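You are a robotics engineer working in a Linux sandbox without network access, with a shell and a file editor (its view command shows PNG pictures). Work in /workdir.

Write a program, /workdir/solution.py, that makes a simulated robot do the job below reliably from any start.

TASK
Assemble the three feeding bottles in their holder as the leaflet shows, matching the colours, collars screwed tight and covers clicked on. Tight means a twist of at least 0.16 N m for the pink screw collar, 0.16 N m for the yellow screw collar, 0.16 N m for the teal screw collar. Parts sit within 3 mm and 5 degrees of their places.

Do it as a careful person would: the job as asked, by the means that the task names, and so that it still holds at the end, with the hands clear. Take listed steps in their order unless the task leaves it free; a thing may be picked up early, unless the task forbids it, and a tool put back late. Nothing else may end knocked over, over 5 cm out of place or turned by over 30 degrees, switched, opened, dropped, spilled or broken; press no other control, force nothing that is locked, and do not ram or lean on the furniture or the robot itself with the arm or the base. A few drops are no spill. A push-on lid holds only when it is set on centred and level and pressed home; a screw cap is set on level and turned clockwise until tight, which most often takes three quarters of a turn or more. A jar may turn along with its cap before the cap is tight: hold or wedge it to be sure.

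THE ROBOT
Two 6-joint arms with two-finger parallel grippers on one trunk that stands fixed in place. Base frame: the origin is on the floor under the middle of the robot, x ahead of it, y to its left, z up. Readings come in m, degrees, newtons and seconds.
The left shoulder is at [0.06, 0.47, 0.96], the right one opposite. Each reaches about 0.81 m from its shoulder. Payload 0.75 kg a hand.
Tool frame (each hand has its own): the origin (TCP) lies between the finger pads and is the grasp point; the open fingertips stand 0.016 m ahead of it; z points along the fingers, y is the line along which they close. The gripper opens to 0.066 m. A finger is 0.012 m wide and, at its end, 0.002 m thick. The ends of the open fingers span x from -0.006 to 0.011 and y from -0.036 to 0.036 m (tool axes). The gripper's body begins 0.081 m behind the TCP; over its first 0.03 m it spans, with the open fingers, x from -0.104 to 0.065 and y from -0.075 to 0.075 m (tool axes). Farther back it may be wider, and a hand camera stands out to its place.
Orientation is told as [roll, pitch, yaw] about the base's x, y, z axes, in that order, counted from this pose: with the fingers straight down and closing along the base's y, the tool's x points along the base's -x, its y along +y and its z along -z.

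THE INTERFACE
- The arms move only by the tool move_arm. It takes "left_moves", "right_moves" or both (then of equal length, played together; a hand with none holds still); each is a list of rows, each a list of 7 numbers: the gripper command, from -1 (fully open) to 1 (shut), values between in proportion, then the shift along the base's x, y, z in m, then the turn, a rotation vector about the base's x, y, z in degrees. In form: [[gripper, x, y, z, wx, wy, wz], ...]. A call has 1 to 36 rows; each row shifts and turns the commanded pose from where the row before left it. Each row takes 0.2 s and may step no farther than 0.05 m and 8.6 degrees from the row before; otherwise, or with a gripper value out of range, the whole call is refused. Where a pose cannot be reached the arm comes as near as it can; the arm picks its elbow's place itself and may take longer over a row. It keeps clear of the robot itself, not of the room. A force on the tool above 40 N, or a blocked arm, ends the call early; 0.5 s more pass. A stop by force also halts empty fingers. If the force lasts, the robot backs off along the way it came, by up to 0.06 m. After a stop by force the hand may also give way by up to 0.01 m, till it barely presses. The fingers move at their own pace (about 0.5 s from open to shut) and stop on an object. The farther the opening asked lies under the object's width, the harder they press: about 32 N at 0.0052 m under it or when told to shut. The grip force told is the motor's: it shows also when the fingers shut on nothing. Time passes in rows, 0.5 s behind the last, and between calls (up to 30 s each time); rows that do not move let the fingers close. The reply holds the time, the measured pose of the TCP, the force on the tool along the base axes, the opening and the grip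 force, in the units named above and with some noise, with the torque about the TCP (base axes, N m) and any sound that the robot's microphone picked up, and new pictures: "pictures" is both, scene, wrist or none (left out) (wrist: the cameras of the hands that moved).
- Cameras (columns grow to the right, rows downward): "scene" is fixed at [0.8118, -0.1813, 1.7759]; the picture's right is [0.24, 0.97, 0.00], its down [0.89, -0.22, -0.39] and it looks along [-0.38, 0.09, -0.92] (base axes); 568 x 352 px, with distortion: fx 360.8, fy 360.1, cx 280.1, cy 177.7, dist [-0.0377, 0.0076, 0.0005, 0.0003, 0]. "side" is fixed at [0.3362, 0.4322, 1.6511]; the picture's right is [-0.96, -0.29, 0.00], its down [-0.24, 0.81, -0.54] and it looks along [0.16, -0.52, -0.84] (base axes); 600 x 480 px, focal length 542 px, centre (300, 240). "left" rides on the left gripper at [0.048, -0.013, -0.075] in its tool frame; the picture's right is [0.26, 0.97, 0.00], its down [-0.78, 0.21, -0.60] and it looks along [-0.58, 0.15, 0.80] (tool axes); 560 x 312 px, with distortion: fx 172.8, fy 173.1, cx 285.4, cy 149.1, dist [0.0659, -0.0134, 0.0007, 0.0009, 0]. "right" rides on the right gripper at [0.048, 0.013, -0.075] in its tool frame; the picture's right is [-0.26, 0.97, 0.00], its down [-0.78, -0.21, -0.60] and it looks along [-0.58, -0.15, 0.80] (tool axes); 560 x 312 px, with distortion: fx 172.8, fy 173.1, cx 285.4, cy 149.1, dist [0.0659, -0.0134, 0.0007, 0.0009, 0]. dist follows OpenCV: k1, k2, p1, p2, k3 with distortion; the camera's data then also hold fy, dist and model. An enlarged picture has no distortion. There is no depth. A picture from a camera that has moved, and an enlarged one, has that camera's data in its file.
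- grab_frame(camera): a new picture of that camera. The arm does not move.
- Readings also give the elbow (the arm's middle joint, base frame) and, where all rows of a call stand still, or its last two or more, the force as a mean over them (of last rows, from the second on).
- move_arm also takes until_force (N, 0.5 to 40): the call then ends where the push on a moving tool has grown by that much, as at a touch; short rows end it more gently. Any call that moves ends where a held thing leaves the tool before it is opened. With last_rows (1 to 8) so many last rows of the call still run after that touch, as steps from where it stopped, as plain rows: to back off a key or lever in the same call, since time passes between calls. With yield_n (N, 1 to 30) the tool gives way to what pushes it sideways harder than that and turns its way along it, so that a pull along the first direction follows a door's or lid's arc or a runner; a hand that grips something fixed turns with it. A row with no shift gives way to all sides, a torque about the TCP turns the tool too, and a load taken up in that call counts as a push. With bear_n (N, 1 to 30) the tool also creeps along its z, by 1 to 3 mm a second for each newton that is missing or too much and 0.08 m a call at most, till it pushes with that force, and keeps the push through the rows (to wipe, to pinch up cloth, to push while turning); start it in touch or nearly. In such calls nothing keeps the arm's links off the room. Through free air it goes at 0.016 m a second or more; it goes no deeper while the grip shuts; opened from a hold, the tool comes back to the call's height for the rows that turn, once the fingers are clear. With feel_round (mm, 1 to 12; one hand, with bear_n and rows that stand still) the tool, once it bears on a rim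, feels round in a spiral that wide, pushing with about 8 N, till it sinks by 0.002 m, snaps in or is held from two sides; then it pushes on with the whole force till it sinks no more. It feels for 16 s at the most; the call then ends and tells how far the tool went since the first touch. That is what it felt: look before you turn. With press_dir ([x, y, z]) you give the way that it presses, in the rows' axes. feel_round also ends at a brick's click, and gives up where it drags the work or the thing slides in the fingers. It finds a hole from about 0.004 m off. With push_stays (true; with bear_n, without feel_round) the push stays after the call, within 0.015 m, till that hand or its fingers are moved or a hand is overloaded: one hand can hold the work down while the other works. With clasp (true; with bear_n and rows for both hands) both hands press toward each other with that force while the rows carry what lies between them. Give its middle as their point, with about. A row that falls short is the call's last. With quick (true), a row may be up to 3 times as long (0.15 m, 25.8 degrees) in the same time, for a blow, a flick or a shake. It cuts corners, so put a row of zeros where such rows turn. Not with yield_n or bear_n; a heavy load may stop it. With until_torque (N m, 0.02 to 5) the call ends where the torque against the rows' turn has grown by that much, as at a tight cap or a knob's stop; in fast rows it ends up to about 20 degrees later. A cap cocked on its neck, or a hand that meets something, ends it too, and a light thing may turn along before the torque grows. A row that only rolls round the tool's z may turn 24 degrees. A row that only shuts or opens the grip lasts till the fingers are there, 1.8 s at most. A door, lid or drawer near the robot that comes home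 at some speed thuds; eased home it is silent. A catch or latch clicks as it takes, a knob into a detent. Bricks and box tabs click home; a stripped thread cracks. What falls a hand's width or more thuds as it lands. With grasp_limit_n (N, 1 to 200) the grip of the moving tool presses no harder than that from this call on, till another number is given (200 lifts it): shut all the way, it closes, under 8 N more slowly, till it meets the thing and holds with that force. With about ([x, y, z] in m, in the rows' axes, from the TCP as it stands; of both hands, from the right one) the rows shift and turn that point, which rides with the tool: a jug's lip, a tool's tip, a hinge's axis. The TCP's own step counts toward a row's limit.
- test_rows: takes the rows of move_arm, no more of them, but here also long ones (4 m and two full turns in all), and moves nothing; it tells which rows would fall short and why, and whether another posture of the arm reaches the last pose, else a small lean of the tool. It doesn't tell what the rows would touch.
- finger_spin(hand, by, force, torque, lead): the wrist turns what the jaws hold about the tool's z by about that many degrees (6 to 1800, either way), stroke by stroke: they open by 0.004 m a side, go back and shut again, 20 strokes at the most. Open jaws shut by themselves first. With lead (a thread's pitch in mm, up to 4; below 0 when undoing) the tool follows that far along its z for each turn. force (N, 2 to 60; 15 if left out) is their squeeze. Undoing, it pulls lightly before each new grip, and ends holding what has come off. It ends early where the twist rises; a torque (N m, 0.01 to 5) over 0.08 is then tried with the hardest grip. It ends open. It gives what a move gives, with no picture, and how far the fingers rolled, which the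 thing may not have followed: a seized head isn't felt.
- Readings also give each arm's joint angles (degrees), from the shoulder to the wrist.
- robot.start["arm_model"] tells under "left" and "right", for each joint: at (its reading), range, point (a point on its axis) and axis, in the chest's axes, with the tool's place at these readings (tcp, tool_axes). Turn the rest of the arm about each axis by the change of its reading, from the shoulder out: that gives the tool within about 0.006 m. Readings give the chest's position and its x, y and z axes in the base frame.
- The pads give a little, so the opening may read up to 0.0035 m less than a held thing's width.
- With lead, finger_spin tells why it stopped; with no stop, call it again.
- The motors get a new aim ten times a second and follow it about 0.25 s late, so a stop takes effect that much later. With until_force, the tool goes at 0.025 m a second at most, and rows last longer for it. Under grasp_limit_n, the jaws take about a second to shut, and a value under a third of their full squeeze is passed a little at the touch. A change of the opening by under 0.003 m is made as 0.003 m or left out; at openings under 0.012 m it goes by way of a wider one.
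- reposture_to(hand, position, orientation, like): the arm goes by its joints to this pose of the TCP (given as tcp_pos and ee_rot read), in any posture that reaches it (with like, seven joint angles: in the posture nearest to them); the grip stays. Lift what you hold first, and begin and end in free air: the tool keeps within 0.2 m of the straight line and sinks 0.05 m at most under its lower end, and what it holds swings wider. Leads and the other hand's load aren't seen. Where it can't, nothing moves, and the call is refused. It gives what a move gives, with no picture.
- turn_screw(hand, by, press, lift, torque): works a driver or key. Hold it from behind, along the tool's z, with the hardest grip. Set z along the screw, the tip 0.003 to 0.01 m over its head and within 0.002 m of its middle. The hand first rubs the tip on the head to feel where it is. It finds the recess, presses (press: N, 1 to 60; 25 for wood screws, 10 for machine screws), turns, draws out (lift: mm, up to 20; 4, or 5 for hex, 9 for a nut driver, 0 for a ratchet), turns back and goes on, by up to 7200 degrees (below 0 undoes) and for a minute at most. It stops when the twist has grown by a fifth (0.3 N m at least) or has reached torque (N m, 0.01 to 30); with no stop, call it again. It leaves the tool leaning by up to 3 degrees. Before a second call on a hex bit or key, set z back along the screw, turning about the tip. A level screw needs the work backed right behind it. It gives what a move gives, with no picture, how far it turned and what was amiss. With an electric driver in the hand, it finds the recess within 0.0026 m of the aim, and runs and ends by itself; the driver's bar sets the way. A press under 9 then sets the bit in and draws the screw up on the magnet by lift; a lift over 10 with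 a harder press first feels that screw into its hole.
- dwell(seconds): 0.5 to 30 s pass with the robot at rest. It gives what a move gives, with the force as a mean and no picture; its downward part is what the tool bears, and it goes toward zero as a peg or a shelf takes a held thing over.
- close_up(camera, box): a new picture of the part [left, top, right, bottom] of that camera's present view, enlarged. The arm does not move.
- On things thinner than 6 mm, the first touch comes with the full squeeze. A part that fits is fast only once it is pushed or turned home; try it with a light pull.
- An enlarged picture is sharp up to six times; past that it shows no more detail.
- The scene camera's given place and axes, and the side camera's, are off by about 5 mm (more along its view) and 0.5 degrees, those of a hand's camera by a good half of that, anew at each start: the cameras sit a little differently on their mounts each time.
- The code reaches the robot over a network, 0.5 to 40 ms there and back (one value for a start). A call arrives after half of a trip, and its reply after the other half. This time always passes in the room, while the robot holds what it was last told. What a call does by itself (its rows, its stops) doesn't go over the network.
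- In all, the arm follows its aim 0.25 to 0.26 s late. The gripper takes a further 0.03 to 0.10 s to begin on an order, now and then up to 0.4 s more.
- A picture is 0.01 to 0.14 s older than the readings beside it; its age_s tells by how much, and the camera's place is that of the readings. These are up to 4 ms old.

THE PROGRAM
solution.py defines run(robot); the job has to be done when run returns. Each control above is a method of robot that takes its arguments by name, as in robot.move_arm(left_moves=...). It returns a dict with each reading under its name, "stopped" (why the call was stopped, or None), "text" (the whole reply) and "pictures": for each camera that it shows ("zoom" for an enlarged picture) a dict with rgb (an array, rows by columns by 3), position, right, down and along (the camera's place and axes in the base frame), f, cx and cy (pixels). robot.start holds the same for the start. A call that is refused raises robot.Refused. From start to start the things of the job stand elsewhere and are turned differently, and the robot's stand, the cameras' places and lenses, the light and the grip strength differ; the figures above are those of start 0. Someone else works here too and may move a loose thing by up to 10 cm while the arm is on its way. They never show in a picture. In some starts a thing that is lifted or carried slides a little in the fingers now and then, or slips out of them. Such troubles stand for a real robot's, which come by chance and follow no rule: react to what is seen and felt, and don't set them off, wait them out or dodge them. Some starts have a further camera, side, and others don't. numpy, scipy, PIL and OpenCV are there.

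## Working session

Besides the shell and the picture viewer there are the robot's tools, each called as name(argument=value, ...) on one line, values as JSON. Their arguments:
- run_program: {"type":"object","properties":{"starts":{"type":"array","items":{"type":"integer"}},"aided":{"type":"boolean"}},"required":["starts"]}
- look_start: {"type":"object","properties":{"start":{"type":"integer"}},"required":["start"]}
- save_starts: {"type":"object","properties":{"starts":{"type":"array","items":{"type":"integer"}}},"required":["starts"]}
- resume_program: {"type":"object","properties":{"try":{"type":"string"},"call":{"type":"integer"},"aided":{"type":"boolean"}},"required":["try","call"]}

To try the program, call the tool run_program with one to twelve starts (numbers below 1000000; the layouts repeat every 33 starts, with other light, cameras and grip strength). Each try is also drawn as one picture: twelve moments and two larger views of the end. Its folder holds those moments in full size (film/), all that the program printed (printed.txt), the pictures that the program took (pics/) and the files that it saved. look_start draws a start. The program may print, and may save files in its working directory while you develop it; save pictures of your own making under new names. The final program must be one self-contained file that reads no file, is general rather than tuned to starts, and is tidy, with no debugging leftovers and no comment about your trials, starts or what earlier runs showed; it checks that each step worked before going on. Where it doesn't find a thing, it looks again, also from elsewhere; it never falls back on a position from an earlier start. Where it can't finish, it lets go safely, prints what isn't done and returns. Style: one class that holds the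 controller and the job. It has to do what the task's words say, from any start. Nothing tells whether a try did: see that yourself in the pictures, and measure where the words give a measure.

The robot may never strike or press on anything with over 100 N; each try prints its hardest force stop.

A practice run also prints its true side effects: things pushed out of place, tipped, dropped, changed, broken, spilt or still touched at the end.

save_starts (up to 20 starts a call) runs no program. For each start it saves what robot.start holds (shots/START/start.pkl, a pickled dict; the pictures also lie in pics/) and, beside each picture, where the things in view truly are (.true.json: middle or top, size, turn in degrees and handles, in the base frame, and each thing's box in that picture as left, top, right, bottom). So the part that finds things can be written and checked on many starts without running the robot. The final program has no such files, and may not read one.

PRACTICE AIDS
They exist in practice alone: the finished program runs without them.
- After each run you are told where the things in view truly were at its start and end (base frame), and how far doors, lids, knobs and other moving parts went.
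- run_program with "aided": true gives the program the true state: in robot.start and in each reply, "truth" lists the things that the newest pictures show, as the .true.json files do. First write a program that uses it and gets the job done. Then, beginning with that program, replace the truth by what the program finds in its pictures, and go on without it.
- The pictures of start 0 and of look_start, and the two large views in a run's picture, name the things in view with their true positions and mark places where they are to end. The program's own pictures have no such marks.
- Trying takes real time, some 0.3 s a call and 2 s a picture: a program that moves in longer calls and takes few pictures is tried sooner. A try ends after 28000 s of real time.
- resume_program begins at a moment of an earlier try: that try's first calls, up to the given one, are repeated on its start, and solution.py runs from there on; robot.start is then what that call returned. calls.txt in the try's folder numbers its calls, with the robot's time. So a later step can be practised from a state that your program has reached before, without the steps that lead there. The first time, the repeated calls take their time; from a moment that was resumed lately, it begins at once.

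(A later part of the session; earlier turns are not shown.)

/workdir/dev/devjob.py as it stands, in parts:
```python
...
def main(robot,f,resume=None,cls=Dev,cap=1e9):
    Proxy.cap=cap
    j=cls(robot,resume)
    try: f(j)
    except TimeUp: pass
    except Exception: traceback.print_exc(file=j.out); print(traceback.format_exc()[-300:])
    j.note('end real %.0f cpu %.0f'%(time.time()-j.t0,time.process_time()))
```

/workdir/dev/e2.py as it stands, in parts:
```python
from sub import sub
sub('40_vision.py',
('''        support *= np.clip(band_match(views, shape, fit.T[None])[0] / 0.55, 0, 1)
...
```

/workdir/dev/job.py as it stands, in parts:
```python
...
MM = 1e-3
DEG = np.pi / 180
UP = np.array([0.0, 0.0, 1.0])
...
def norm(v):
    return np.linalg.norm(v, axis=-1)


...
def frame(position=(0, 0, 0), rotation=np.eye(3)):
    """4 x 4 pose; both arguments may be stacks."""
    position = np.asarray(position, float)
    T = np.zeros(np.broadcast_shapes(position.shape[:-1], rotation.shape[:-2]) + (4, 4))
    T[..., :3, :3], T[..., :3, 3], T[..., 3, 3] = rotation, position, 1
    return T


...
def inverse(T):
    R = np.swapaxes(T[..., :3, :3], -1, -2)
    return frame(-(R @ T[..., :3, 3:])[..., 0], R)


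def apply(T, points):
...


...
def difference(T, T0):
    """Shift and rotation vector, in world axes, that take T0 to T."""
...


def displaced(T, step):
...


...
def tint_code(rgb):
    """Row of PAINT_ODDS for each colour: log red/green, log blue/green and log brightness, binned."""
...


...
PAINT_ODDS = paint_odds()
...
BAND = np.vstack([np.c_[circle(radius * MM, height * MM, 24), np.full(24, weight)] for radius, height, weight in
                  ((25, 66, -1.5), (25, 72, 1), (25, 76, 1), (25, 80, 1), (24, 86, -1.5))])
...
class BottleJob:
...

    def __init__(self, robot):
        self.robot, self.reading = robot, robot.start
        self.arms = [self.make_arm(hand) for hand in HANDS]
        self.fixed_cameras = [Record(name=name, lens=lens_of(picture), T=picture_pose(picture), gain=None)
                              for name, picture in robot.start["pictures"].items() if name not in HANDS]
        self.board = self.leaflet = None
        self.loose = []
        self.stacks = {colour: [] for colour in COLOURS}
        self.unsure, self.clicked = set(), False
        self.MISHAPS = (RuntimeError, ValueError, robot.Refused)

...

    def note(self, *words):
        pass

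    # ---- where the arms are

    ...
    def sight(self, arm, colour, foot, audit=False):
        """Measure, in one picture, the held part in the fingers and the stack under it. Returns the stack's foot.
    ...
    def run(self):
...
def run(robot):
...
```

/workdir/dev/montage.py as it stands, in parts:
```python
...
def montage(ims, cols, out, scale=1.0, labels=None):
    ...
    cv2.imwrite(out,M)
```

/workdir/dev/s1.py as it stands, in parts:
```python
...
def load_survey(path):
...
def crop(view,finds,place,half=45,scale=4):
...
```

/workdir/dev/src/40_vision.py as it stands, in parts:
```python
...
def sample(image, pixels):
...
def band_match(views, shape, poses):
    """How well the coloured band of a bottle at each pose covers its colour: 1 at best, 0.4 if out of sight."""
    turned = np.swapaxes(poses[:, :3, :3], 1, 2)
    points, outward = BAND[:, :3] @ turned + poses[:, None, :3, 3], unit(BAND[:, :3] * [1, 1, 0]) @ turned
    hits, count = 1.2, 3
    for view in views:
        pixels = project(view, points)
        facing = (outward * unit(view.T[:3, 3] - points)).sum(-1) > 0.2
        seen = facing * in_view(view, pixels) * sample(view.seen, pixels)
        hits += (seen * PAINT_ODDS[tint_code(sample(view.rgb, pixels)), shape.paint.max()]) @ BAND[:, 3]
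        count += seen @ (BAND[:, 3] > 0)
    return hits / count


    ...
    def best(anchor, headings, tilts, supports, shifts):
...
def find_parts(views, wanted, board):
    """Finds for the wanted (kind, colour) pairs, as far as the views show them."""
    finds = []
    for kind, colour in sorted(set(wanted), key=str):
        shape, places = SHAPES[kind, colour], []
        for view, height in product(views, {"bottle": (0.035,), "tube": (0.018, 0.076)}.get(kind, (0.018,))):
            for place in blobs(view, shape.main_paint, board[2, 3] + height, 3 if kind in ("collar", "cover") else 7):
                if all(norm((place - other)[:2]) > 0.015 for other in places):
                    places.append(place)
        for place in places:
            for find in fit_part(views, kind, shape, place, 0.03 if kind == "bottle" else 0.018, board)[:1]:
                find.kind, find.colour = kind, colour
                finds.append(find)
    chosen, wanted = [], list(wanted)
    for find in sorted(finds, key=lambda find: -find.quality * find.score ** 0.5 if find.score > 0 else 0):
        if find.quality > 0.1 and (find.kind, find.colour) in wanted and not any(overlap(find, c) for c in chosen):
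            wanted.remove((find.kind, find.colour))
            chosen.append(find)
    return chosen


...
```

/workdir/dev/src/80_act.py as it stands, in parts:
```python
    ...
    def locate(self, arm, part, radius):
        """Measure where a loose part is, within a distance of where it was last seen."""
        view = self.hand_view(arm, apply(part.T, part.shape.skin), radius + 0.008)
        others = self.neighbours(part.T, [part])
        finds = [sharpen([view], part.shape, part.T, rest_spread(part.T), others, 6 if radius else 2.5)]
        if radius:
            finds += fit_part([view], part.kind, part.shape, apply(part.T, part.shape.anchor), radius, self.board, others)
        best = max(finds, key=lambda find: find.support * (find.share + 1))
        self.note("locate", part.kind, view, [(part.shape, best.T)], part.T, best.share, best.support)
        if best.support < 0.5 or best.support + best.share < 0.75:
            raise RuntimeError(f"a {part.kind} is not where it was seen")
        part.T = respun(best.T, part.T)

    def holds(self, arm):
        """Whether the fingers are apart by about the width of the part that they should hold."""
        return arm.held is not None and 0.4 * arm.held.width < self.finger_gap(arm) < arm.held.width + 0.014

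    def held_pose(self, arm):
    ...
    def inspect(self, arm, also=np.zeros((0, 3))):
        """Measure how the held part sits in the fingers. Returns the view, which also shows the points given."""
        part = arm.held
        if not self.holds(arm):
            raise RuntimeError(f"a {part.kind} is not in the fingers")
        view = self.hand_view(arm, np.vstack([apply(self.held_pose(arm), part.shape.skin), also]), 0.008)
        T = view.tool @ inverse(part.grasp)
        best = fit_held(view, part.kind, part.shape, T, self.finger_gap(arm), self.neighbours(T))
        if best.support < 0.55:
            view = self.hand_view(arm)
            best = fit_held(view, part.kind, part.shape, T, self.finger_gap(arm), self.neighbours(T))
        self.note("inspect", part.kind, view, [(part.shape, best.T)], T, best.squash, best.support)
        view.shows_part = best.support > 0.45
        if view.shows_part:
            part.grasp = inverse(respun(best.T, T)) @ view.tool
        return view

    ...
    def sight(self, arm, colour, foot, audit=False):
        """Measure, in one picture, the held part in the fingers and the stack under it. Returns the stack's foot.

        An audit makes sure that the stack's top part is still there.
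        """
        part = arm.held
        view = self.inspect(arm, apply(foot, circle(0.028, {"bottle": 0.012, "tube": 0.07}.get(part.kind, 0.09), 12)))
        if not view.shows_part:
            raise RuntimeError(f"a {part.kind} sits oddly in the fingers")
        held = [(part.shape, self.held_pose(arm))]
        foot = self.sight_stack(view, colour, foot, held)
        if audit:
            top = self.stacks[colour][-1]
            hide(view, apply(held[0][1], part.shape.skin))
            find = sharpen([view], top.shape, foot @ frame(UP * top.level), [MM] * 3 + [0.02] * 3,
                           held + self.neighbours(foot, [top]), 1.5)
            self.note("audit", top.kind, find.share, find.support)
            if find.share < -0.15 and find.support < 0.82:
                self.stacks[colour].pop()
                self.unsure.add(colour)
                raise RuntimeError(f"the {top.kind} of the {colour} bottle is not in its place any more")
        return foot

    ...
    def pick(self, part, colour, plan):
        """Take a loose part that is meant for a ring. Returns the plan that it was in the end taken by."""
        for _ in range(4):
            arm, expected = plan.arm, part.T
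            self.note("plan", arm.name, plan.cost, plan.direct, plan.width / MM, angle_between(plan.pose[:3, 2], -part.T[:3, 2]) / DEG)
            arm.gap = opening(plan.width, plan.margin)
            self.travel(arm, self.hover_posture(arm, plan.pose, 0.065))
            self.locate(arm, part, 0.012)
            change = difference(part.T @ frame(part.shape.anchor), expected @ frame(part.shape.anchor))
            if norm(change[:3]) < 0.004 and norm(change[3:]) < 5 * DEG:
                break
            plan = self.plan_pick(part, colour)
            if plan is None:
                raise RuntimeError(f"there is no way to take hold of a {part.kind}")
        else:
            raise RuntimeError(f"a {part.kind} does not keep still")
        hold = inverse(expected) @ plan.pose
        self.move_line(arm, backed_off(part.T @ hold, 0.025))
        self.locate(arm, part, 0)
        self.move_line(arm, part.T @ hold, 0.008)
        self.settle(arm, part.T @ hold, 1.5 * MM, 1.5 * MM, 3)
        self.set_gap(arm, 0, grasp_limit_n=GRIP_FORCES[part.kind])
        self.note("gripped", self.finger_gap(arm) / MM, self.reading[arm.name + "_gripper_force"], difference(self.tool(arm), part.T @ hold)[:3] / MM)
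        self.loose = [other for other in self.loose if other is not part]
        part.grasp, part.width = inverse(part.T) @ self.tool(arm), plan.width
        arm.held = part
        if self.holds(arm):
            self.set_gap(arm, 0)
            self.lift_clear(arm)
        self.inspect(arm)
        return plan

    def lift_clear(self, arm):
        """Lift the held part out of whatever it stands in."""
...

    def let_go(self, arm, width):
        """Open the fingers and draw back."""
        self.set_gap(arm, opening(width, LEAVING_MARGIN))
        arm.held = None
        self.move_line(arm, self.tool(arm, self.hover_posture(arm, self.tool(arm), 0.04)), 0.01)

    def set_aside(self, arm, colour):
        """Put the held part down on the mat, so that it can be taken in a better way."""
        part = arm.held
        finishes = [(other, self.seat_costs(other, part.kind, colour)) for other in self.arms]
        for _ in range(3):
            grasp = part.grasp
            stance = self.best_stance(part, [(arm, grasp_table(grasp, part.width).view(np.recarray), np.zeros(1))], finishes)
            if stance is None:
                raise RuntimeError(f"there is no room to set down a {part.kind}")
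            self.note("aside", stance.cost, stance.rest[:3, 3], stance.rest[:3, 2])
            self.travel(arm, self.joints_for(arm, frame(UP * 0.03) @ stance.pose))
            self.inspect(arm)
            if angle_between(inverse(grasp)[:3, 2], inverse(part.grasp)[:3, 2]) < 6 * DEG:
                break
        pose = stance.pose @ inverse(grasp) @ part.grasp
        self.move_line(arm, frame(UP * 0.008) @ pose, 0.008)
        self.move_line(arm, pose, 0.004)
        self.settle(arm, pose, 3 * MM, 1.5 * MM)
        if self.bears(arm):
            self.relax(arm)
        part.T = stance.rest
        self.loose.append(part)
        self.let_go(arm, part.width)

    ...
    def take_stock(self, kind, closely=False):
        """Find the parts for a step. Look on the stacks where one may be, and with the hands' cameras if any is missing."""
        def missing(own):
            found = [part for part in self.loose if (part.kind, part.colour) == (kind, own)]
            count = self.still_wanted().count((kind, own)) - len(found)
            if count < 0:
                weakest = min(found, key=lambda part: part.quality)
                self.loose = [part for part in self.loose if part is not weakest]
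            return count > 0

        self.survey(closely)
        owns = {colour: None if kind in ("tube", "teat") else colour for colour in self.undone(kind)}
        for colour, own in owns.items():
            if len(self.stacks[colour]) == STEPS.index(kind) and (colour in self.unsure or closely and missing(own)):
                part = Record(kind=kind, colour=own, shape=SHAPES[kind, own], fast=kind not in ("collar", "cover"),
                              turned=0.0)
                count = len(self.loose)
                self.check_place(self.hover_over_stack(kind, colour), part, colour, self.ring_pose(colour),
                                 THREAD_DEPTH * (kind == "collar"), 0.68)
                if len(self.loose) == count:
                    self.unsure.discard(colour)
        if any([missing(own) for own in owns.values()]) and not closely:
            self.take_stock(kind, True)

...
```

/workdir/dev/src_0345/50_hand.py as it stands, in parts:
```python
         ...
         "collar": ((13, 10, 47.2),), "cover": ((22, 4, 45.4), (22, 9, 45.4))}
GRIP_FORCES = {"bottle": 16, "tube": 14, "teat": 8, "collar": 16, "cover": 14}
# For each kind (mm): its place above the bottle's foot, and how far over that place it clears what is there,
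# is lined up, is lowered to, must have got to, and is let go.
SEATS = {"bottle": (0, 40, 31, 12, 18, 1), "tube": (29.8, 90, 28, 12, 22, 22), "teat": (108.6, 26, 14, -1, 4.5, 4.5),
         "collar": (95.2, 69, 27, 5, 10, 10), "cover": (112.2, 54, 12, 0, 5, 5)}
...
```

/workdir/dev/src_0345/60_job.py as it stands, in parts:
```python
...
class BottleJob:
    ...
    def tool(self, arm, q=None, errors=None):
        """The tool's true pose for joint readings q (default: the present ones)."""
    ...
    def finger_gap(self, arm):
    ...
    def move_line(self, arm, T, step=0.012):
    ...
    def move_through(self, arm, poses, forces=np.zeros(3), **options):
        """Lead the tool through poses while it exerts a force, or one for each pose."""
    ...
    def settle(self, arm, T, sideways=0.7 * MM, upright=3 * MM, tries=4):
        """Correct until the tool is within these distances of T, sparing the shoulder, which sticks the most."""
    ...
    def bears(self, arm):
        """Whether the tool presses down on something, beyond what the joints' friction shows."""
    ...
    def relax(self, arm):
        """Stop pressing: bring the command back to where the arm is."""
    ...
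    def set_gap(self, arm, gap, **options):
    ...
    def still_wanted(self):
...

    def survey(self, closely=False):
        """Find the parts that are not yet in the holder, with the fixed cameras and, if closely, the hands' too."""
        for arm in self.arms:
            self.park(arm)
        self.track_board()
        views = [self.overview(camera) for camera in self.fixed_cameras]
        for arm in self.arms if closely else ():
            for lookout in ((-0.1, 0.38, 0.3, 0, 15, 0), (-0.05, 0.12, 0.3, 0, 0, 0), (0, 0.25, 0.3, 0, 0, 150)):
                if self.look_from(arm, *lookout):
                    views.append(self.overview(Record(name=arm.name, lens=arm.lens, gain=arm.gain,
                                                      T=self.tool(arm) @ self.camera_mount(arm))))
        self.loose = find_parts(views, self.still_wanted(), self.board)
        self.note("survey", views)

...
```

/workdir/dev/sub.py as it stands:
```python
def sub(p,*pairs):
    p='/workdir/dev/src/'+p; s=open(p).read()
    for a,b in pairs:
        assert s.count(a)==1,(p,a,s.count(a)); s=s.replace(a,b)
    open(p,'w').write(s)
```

```bash
cd /workdir/dev; python s4.py teat | awk '{n++; s+=$5} $5<.65 || $9>3 || $11>5; END{print s/n}'; python s4.py tube | awk '{n++; s+=$5} $5<.65 || $9>3 || $11>5; END{print s/n}'; cat > s5.py <<'EOF'
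from s1 import *
for f in sorted(glob.glob('../runs/022_*/v/*_survey.pkl')):
    d=load_survey(f); w=[x for x in d['wanted'] if x[0]=='bottle']
    if not w: continue
    t=time.time(); F=find_parts(d['views'],w,d['board'])
    print(f[17:20],f[23:27],len(d['views']),len(w),' '.join('%s t%.0f q%.2f b%.2f %s'%(p.colour[0],np.degrees(np.arccos(p.T[2,2])),p.quality,band_match(d['views'],p.shape,p.T[None])[0],(apply(inverse(d['board'])@p.T,p.shape.anchor)*1e3).round().astype(int)[:2]) for p in F),'%.0fs'%(time.time()-t))
EOF
python s5.py
```

```text
100/0233 old 0.66 new 0.93 gap 29 moved 1 mm 15 deg 0.1s
100/0278 old 0.57 new 0.97 gap 27 moved 3 mm 28 deg 0.1s
100/0296 old 0.65 new 0.96 gap 30 moved 4 mm 28 deg 0.2s
100/0299 old 0.53 new 0.98 gap 30 moved 3 mm 30 deg 0.3s
100/0305 old 0.53 new 0.95 gap 30 moved 4 mm 30 deg 0.3s
100/0308 old 0.47 new 0.97 gap 30 moved 3 mm 27 deg 0.3s
100/0314 old 0.59 new 0.75 gap 30 moved 3 mm 6 deg 0.4s
100/0317 old 0.60 new 0.99 gap 30 moved 1 mm 11 deg 0.1s
100/0323 old 0.69 new 0.96 gap 29 moved 2 mm 22 deg 0.1s
100/0326 old 0.80 new 0.83 gap 29 moved 1 mm 8 deg 0.1s
100/0332 old 0.78 new 0.93 gap 30 moved 3 mm 14 deg 0.1s
100/0335 old 0.71 new 0.84 gap 30 moved 1 mm 7 deg 0.1s
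100/0378 old 0.65 new 0.96 gap 29 moved 1 mm 25 deg 0.1s
101/0269 old 0.48 new 0.93 gap 36 moved 4 mm 13 deg 0.1s
101/0275 old 0.57 new 0.87 gap 36 moved 3 mm 10 deg 0.3s
101/0420 old 0.60 new 0.96 gap 35 moved 4 mm 28 deg 0.2s
101/0422 old 0.53 new 0.94 gap 35 moved 1 mm 11 deg 0.3s
101/0524 old 0.68 new 0.77 gap 24 moved 3 mm 13 deg 0.5s
101/0526 old 0.64 new 0.79 gap 23 moved 5 mm 10 deg 0.5s
101/0528 old 0.59 new 0.73 gap 23 moved 4 mm 3 deg 0.5s
101/0532 old 0.66 new 0.76 gap 23 moved 5 mm 10 deg 0.5s
101/0535 old 0.70 new 0.79 gap 23 moved 7 mm 18 deg 0.5s
101/0543 old 0.68 new 0.74 gap 26 moved 7 mm 34 deg 0.5s
101/0633 old 0.58 new 0.95 gap 32 moved 2 mm 6 deg 0.2s
101/0920 old 0.70 new 0.95 gap 32 moved 4 mm 4 deg 0.2s
101/0940 old 0.49 new 0.73 gap 33 moved 9 mm 4 deg 0.5s
101/0943 old 0.55 new 0.92 gap 35 moved 4 mm 15 deg 0.5s
101/1068 old 0.51 new 0.98 gap 35 moved 4 mm 32 deg 0.1s
101/1074 old 0.55 new 0.68 gap 34 moved 2 mm 8 deg 0.5s
101/1077 old 0.57 new 0.66 gap 34 moved 2 mm 9 deg 0.5s
101/1083 old 0.49 new 0.67 gap 34 moved 3 mm 9 deg 0.5s
101/1086 old 0.50 new 0.76 gap 34 moved 7 mm 30 deg 0.5s
101/1092 old 0.67 new 0.73 gap 34 moved 2 mm 11 deg 0.5s
105/0630 old 0.56 new 0.78 gap 25 moved 3 mm 13 deg 0.4s
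105/0636 old 0.62 new 0.91 gap 25 moved 1 mm 8 deg 0.1s
105/0692 old 0.55 new 0.94 gap 29 moved 4 mm 15 deg 0.1s
105/0701 old 0.50 new 0.90 gap 29 moved 3 mm 17 deg 0.1s
105/0729 old 0.77 new 0.92 gap 30 moved 5 mm 2 deg 0.1s
105/0732 old 0.71 new 0.94 gap 30 moved 5 mm 3 deg 0.1s
107/0942 old 0.67 new 0.62 gap 26 moved 11 mm 45 deg 0.5s
107/0953 old 0.70 new 0.82 gap 29 moved 6 mm 2 deg 0.3s
107/0983 old 0.48 new 0.94 gap 31 moved 0 mm 13 deg 0.2s
107/1095 old 0.48 new 0.92 gap 35 moved 2 mm 11 deg 0.1s
107/1109 old 0.73 new 0.78 gap 35 moved 4 mm 3 deg 0.6s
107/1730 old 0.79 new 0.85 gap 25 moved 8 mm 6 deg 0.5s
107/1752 old 0.72 new 0.80 gap 26 moved 3 mm 7 deg 0.2s
107/1755 old 0.70 new 0.80 gap 25 moved 12 mm 8 deg 0.6s
107/1915 old 0.63 new 0.83 gap 26 moved 5 mm 5 deg 0.2s
107/1921 old 0.70 new 0.64 gap 27 moved 4 mm 4 deg 0.6s
107/2007 old 0.60 new 0.85 gap 27 moved 8 mm 22 deg 0.3s
673 482
0.8775
105/0433 old 0.71 new 0.77 gap 34 moved 6 mm 3 deg 0.6s
111/0185 old 0.64 new 0.69 gap 33 moved 6 mm 2 deg 0.5s
555 552
0.595
Still running in the background as job /tmp/bash_jobs.1000/c84cd01925cc (pid 7992).
```

```bash
cd /workdir/dev; cat /tmp/bash_jobs.1000/c84cd01925cc/stdout | tail -n +58; cat > e3.py <<'EOF'
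from sub import sub
sub('50_hand.py',('"teat": 8,','"teat": 5,'),('(108.6, 26, 14, -1, 4.5, 4.5)','(108.6, 26, 14, -1, 4, 4)'))
sub('80_act.py',
('best.support + best.share < 0.75:','best.support + best.share < 0.62:'),
('''        """Whether the fingers are apart by about the width of the part that they should hold."""
        return arm.held is not None and 0.4 * arm.held.width < self.finger_gap(arm) < arm.held.width + 0.014
''','''        """Whether a part that was taken still keeps the fingers apart."""
        return arm.held is not None and self.finger_gap(arm) > 2.5 * MM
'''),
('''        view.shows_part = best.support > 0.45
        if view.shows_part:
''','''        part.recognised, part.width = best.support > 0.5, max(part.width, self.finger_gap(arm))
        if part.recognised:
'''),
('if not view.shows_part:','if not part.recognised:'),
('''        for _ in range(4):
            arm, expected''','''        for attempt in range(1, 5):
            arm, expected'''),
('if norm(change[:3]) < 0.004 and norm(change[3:]) < 5 * DEG:','if norm(change[:3]) < attempt * 4 * MM and norm(change[3:]) < attempt * 5 * DEG:'),
('''        self.loose = [other for other in self.loose if other is not part]
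        part.grasp, part.width = inverse(part.T) @ self.tool(arm), plan.width
        arm.held = part
        if self.holds(arm):
            self.set_gap(arm, 0)
            self.lift_clear(arm)
        self.inspect(arm)
''','''        if not 0.4 * plan.width < self.finger_gap(arm) < plan.width + 0.014:
            raise RuntimeError(f"the fingers do not meet a {part.kind}")
        self.loose = [other for other in self.loose if other is not part]
        part.grasp, part.width = inverse(part.T) @ self.tool(arm), plan.width
        arm.held = part
        self.set_gap(arm, 0)
        self.lift_clear(arm)
        self.inspect(arm)
'''),
('''    def let_go(self''','''    def lower(self, arm, T):
        """Go down to a pose in short steps, but no farther than to where the load rests on something."""
        start = self.tool(arm)
        way = difference(T, start)
        for share in np.linspace(0, 1, int(norm(way[:3]) / 0.009) + 2)[1:]:
            if not self.bears(arm):
                self.move_through(arm, [displaced(start, way * share)], blind=True)
        if not self.bears(arm):
            self.settle(arm, T, 3 * MM, 1.5 * MM)
        if self.bears(arm):
            self.relax(arm)

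    def let_go(self'''),
('''frame(UP * 0.03) @ stance.pose))''','''frame(UP * (0.03 if part.recognised else 0.06)) @ stance.pose))'''),
('''        pose = stance.pose @ inverse(grasp) @ part.grasp
        self.move_line(arm, frame(UP * 0.008) @ pose, 0.008)
        self.move_line(arm, pose, 0.004)
        self.settle(arm, pose, 3 * MM, 1.5 * MM)
        if self.bears(arm):
            self.relax(arm)
''','''        self.lower(arm, stance.pose @ inverse(grasp) @ part.grasp)
'''),
('''            if self.holds(arm):
                self.lift_clear(arm)
                self.set_aside''','''            if self.holds(arm):
                self.inspect(arm)
                self.lift_clear(arm)
                self.set_aside'''),
('''        self.survey(closely)
''','''        self.survey(kind if closely else None)
'''))
sub('60_job.py',
('''    def survey(self, closely=False):
        """Find the parts that are not yet in the holder, with the fixed cameras and, if closely, the hands' too."""''',
'''    def survey(self, sought=None):
        """Find the parts that are not yet in the holder with the fixed cameras, and a sought kind with the hands' too."""'''),
('''        for arm in self.arms if closely else ():''','''        finds = find_parts(views, self.still_wanted(), self.board)
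        for arm in self.arms if sought else ():'''),
('''        self.loose = find_parts(views, self.still_wanted(), self.board)
''','''        if sought:
            finds += find_parts(views, [pair for pair in self.still_wanted() if pair[0] == sought], self.board)
        self.loose = choose(finds, self.still_wanted())
'''))
sub('40_vision.py',
('''    """Finds for the wanted (kind, colour) pairs, as far as the views show them."""''','''    """All that may be one of the wanted (kind, colour) pairs in the views."""'''),
('''                finds.append(find)
    chosen, wanted''','''                finds.append(find)
    return finds


def choose(finds, wanted):
    """The best finds for the wanted (kind, colour) pairs that can all be true together."""
    chosen, wanted'''))
EOF
kill -- -$(cat /tmp/bash_jobs.1000/c84cd01925cc/pid); python e3.py; python build.py; sed -i 's/F=find_parts(d\[.views.\],w,d\[.board.\])/F=choose(find_parts(d["views"],w,d["board"]),w)/; s/if not w: continue/if not w or len(d["views"])>2: continue/' s5.py; timeout 500 python s5.py
```

```text
108 0050 2 3 t t88 q0.54 b0.87 [-89 434] p t0 q0.42 b0.74 [-139  142] y t0 q0.38 b0.78 [-138  238] 7s
109 0053 2 3 t t90 q0.25 b0.64 [233 407] 5s
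110 0048 2 3 p t0 q0.47 b0.80 [ 34 230] t t0 q0.41 b0.78 [109 337] y t0 q0.37 b0.77 [-37 334] 5s
111 0051 2 3 p t0 q0.39 b0.71 [ 14 248] y t1 q0.37 b0.66 [-14 347] t t0 q0.32 b0.79 [-97 237] 7s
112 0053 2 3 t t88 q0.51 b0.83 [-112  434] p t0 q0.45 b0.72 [-96 255] y t1 q0.24 b0.59 [ 62 356] 7s
113 0048 2 3 p t91 q0.43 b0.62 [ 82 415] y t0 q0.38 b0.83 [156 276] t t0 q0.38 b0.69 [ -5 317] 6s
113 0098 2 3 p t91 q0.43 b0.64 [ 82 414] y t0 q0.38 b0.83 [156 276] t t0 q0.40 b0.78 [-87  48] 7s
114 0050 2 3 t t0 q0.50 b0.75 [-105   37] p t0 q0.47 b0.78 [-109  237] y t0 q0.36 b0.70 [147 180] 7s
115 0052 2 3 p t0 q0.49 b0.58 [-104  -50] t t0 q0.37 b0.78 [-12 327] y t0 q0.33 b0.59 [-146  249] 7s
115 0081 2 3 p t0 q0.47 b0.60 [-104  -50] t t0 q0.37 b0.80 [-12 327] y t0 q0.35 b0.60 [-146  249] 7s
```

```bash
cd /workdir/dev; grep surveyed ../runs/022_start109/log.txt | head -2| cut -c1-330; python - <<'EOF'
from s1 import *
d=load_survey('../runs/022_start109/v/0053_survey.pkl'); V=d['views']; B=d['board']
w=[x for x in d['wanted'] if x[0]=='bottle']
import job
bm=job.band_match; job.band_match=lambda *a:[1]
F=choose(find_parts(V,w,B),w); ims=[]
for p in F:
    print(p.colour,'%.2f %.2f'%(p.support,p.share),np.degrees(np.arccos(p.T[2,2])).round(),[bm([v],p.shape,p.T[None]).round(2) for v in V],(apply(inverse(B)@p.T,p.shape.anchor)*1e3).round())
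    ims+=[crop(v,[p],apply(p.T,p.shape.middle),60,3) for v in V]
montage([i for i in ims if i.size],6,'v/m1.png',.7)
EOF
```

```text
  53    73  surveyed 14 of 15 ycol:t24/q0.85 pcov:t19/q0.77 tcov:t1/q0.77 ycov:t0/q0.71 tub:t80/q0.73 tcol:t1/q0.69 tub:t79/q0.71 tub:t79/q0.68 pcol:t0/q0.58 tea:t1/q0.53 tea:t1/q0.50 tbot:t90/q0.27 tea:t23/q0.40 ybot:t0/q0.13
 119   115  surveyed 15 of 15 ycov:t0/q0.78 ycol:t24/q0.84 pcov:t19/q0.69 tub:t79/q0.76 tbot:t88/q0.44 tcov:t0/q0.61 pcol:t0/q0.70 tcol:t0/q0.68 tub:t78/q0.71 tub:t79/q0.64 tea:t0/q0.50 tea:t1/q0.47 tea:t23/q0.40 pbot:t0/q0.25 ybot:t0/q0.16
teal 0.59 0.46 90.0 [array([0.83]), array([0.1])] [233. 407.  13.]
yellow 0.69 0.18 0.0 [array([0.4]), array([0.08])] [ -6. 310.  52.]
```

View /workdir/dev/v/m1.png

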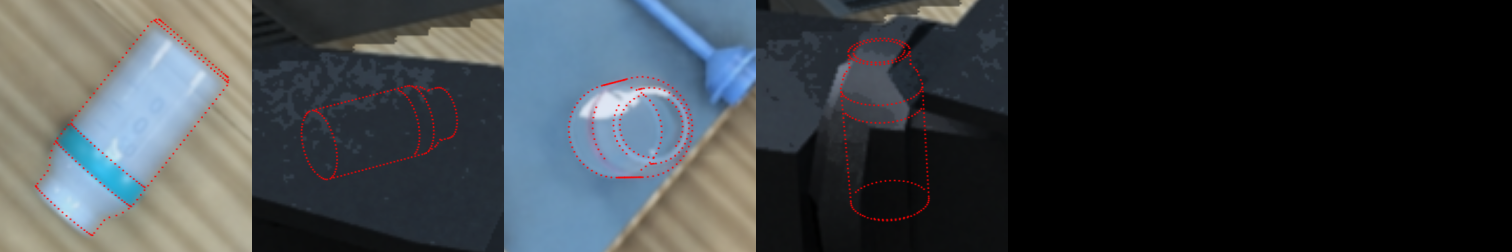

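```bash
cd /workdir/dev; cat > e4.py <<'EOF'
from sub import sub
sub('40_vision.py',
('''    hits, count = 1.2, 3
    for view in views:''','''    best = np.full(len(poses), np.nan)
    for view in views:'''),
('''        hits += (seen * PAINT_ODDS[tint_code(sample(view.rgb, pixels)), shape.paint.max()]) @ BAND[:, 3]
        count += seen @ (BAND[:, 3] > 0)
    return hits / count
''','''        hits = (seen * PAINT_ODDS[tint_code(sample(view.rgb, pixels)), shape.paint.max()]) @ BAND[:, 3]
        count = seen @ (BAND[:, 3] > 0)
        best = np.fmax(best, np.where(count > 2, (hits + 1.2) / (count + 3), np.nan))
    return np.nan_to_num(best, nan=0.4)
'''),
('covers its colour: 1 at best, 0.4 if out of sight.','covers its colour in any view: at best 1, if unseen 0.4.'))
EOF
python e4.py; python build.py; cat build.py; cat > final.py <<'EOF'
"""job.py -> ../solution.py without the development hooks."""
import re,ast,sys
s=open('job.py').read()
s=s.replace('''    def note(self, *words):
        pass

''','')
s=re.sub(r'(?m)^ *self\.note\(.*\)\n','',s)
assert 'note(' not in s
head='''"""Assembles three feeding bottles in their holder: bottles, vent tubes, teats, screw collars and covers.

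The parts are found by fitting their turned shapes to the pictures. Each arm is calibrated on the work board with its
own camera, and measures the part in its fingers together with the place that it is to go to.
"""

'''
s=head+s.lstrip()
t=ast.parse(s)
names=[n.id for n in ast.walk(t) if isinstance(n,ast.Name) and isinstance(n.ctx,ast.Load)]+[n.attr for n in ast.walk(t) if isinstance(n,ast.Attribute)]
defs=[n.name for n in ast.walk(t) if isinstance(n,ast.FunctionDef)]+[x.id for n in t.body if isinstance(n,ast.Assign) for tt in n.targets for x in ast.walk(tt) if isinstance(x,ast.Name)]
print('unused:',[d for d in defs if d not in names and d!='__init__'])
for f in ast.walk(t):
    if isinstance(f,ast.FunctionDef):
        st={n.id for n in ast.walk(f) if isinstance(n,ast.Name) and isinstance(n.ctx,ast.Store)}|{a.arg for a in f.args.args}
        ld={n.id for n in ast.walk(f) if isinstance(n,ast.Name) and isinstance(n.ctx,ast.Load)}
        if st-ld-{'_','self'}: print('unused in',f.name,st-ld-{'_','self'})
print('long lines:',[i+1 for i,l in enumerate(s.split('\n')) if len(l)>120],'total',s.count('\n'))
open(sys.argv[1] if len(sys.argv)>1 else '../solution.py','w').write(s)
EOF
python final.py /tmp/sol.py
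cat > stub.sh <<'EOF'
printf "import sys\nsys.path.insert(0,'/workdir/dev')\nfrom devjob import *\ndef run(robot): main(robot,lambda j:j.run(),cap=$1)\n" > /workdir/solution.py
EOF
sh stub.sh 1700; cat ../solution.py
```

```text
import glob
s=''.join(open(f).read() for f in sorted(glob.glob('/workdir/dev/src/*.py')))
open('/workdir/dev/job.py','w').write(s)
unused: ['axis_frame']
unused in board_edges {'T'}
long lines: [567, 669, 737, 835, 956, 1332, 1571, 1607, 1682, 1769, 1878, 1955, 1978] total 2057
import sys
sys.path.insert(0,'/workdir/dev')
from devjob import *
def run(robot): main(robot,lambda j:j.run(),cap=1700)
```

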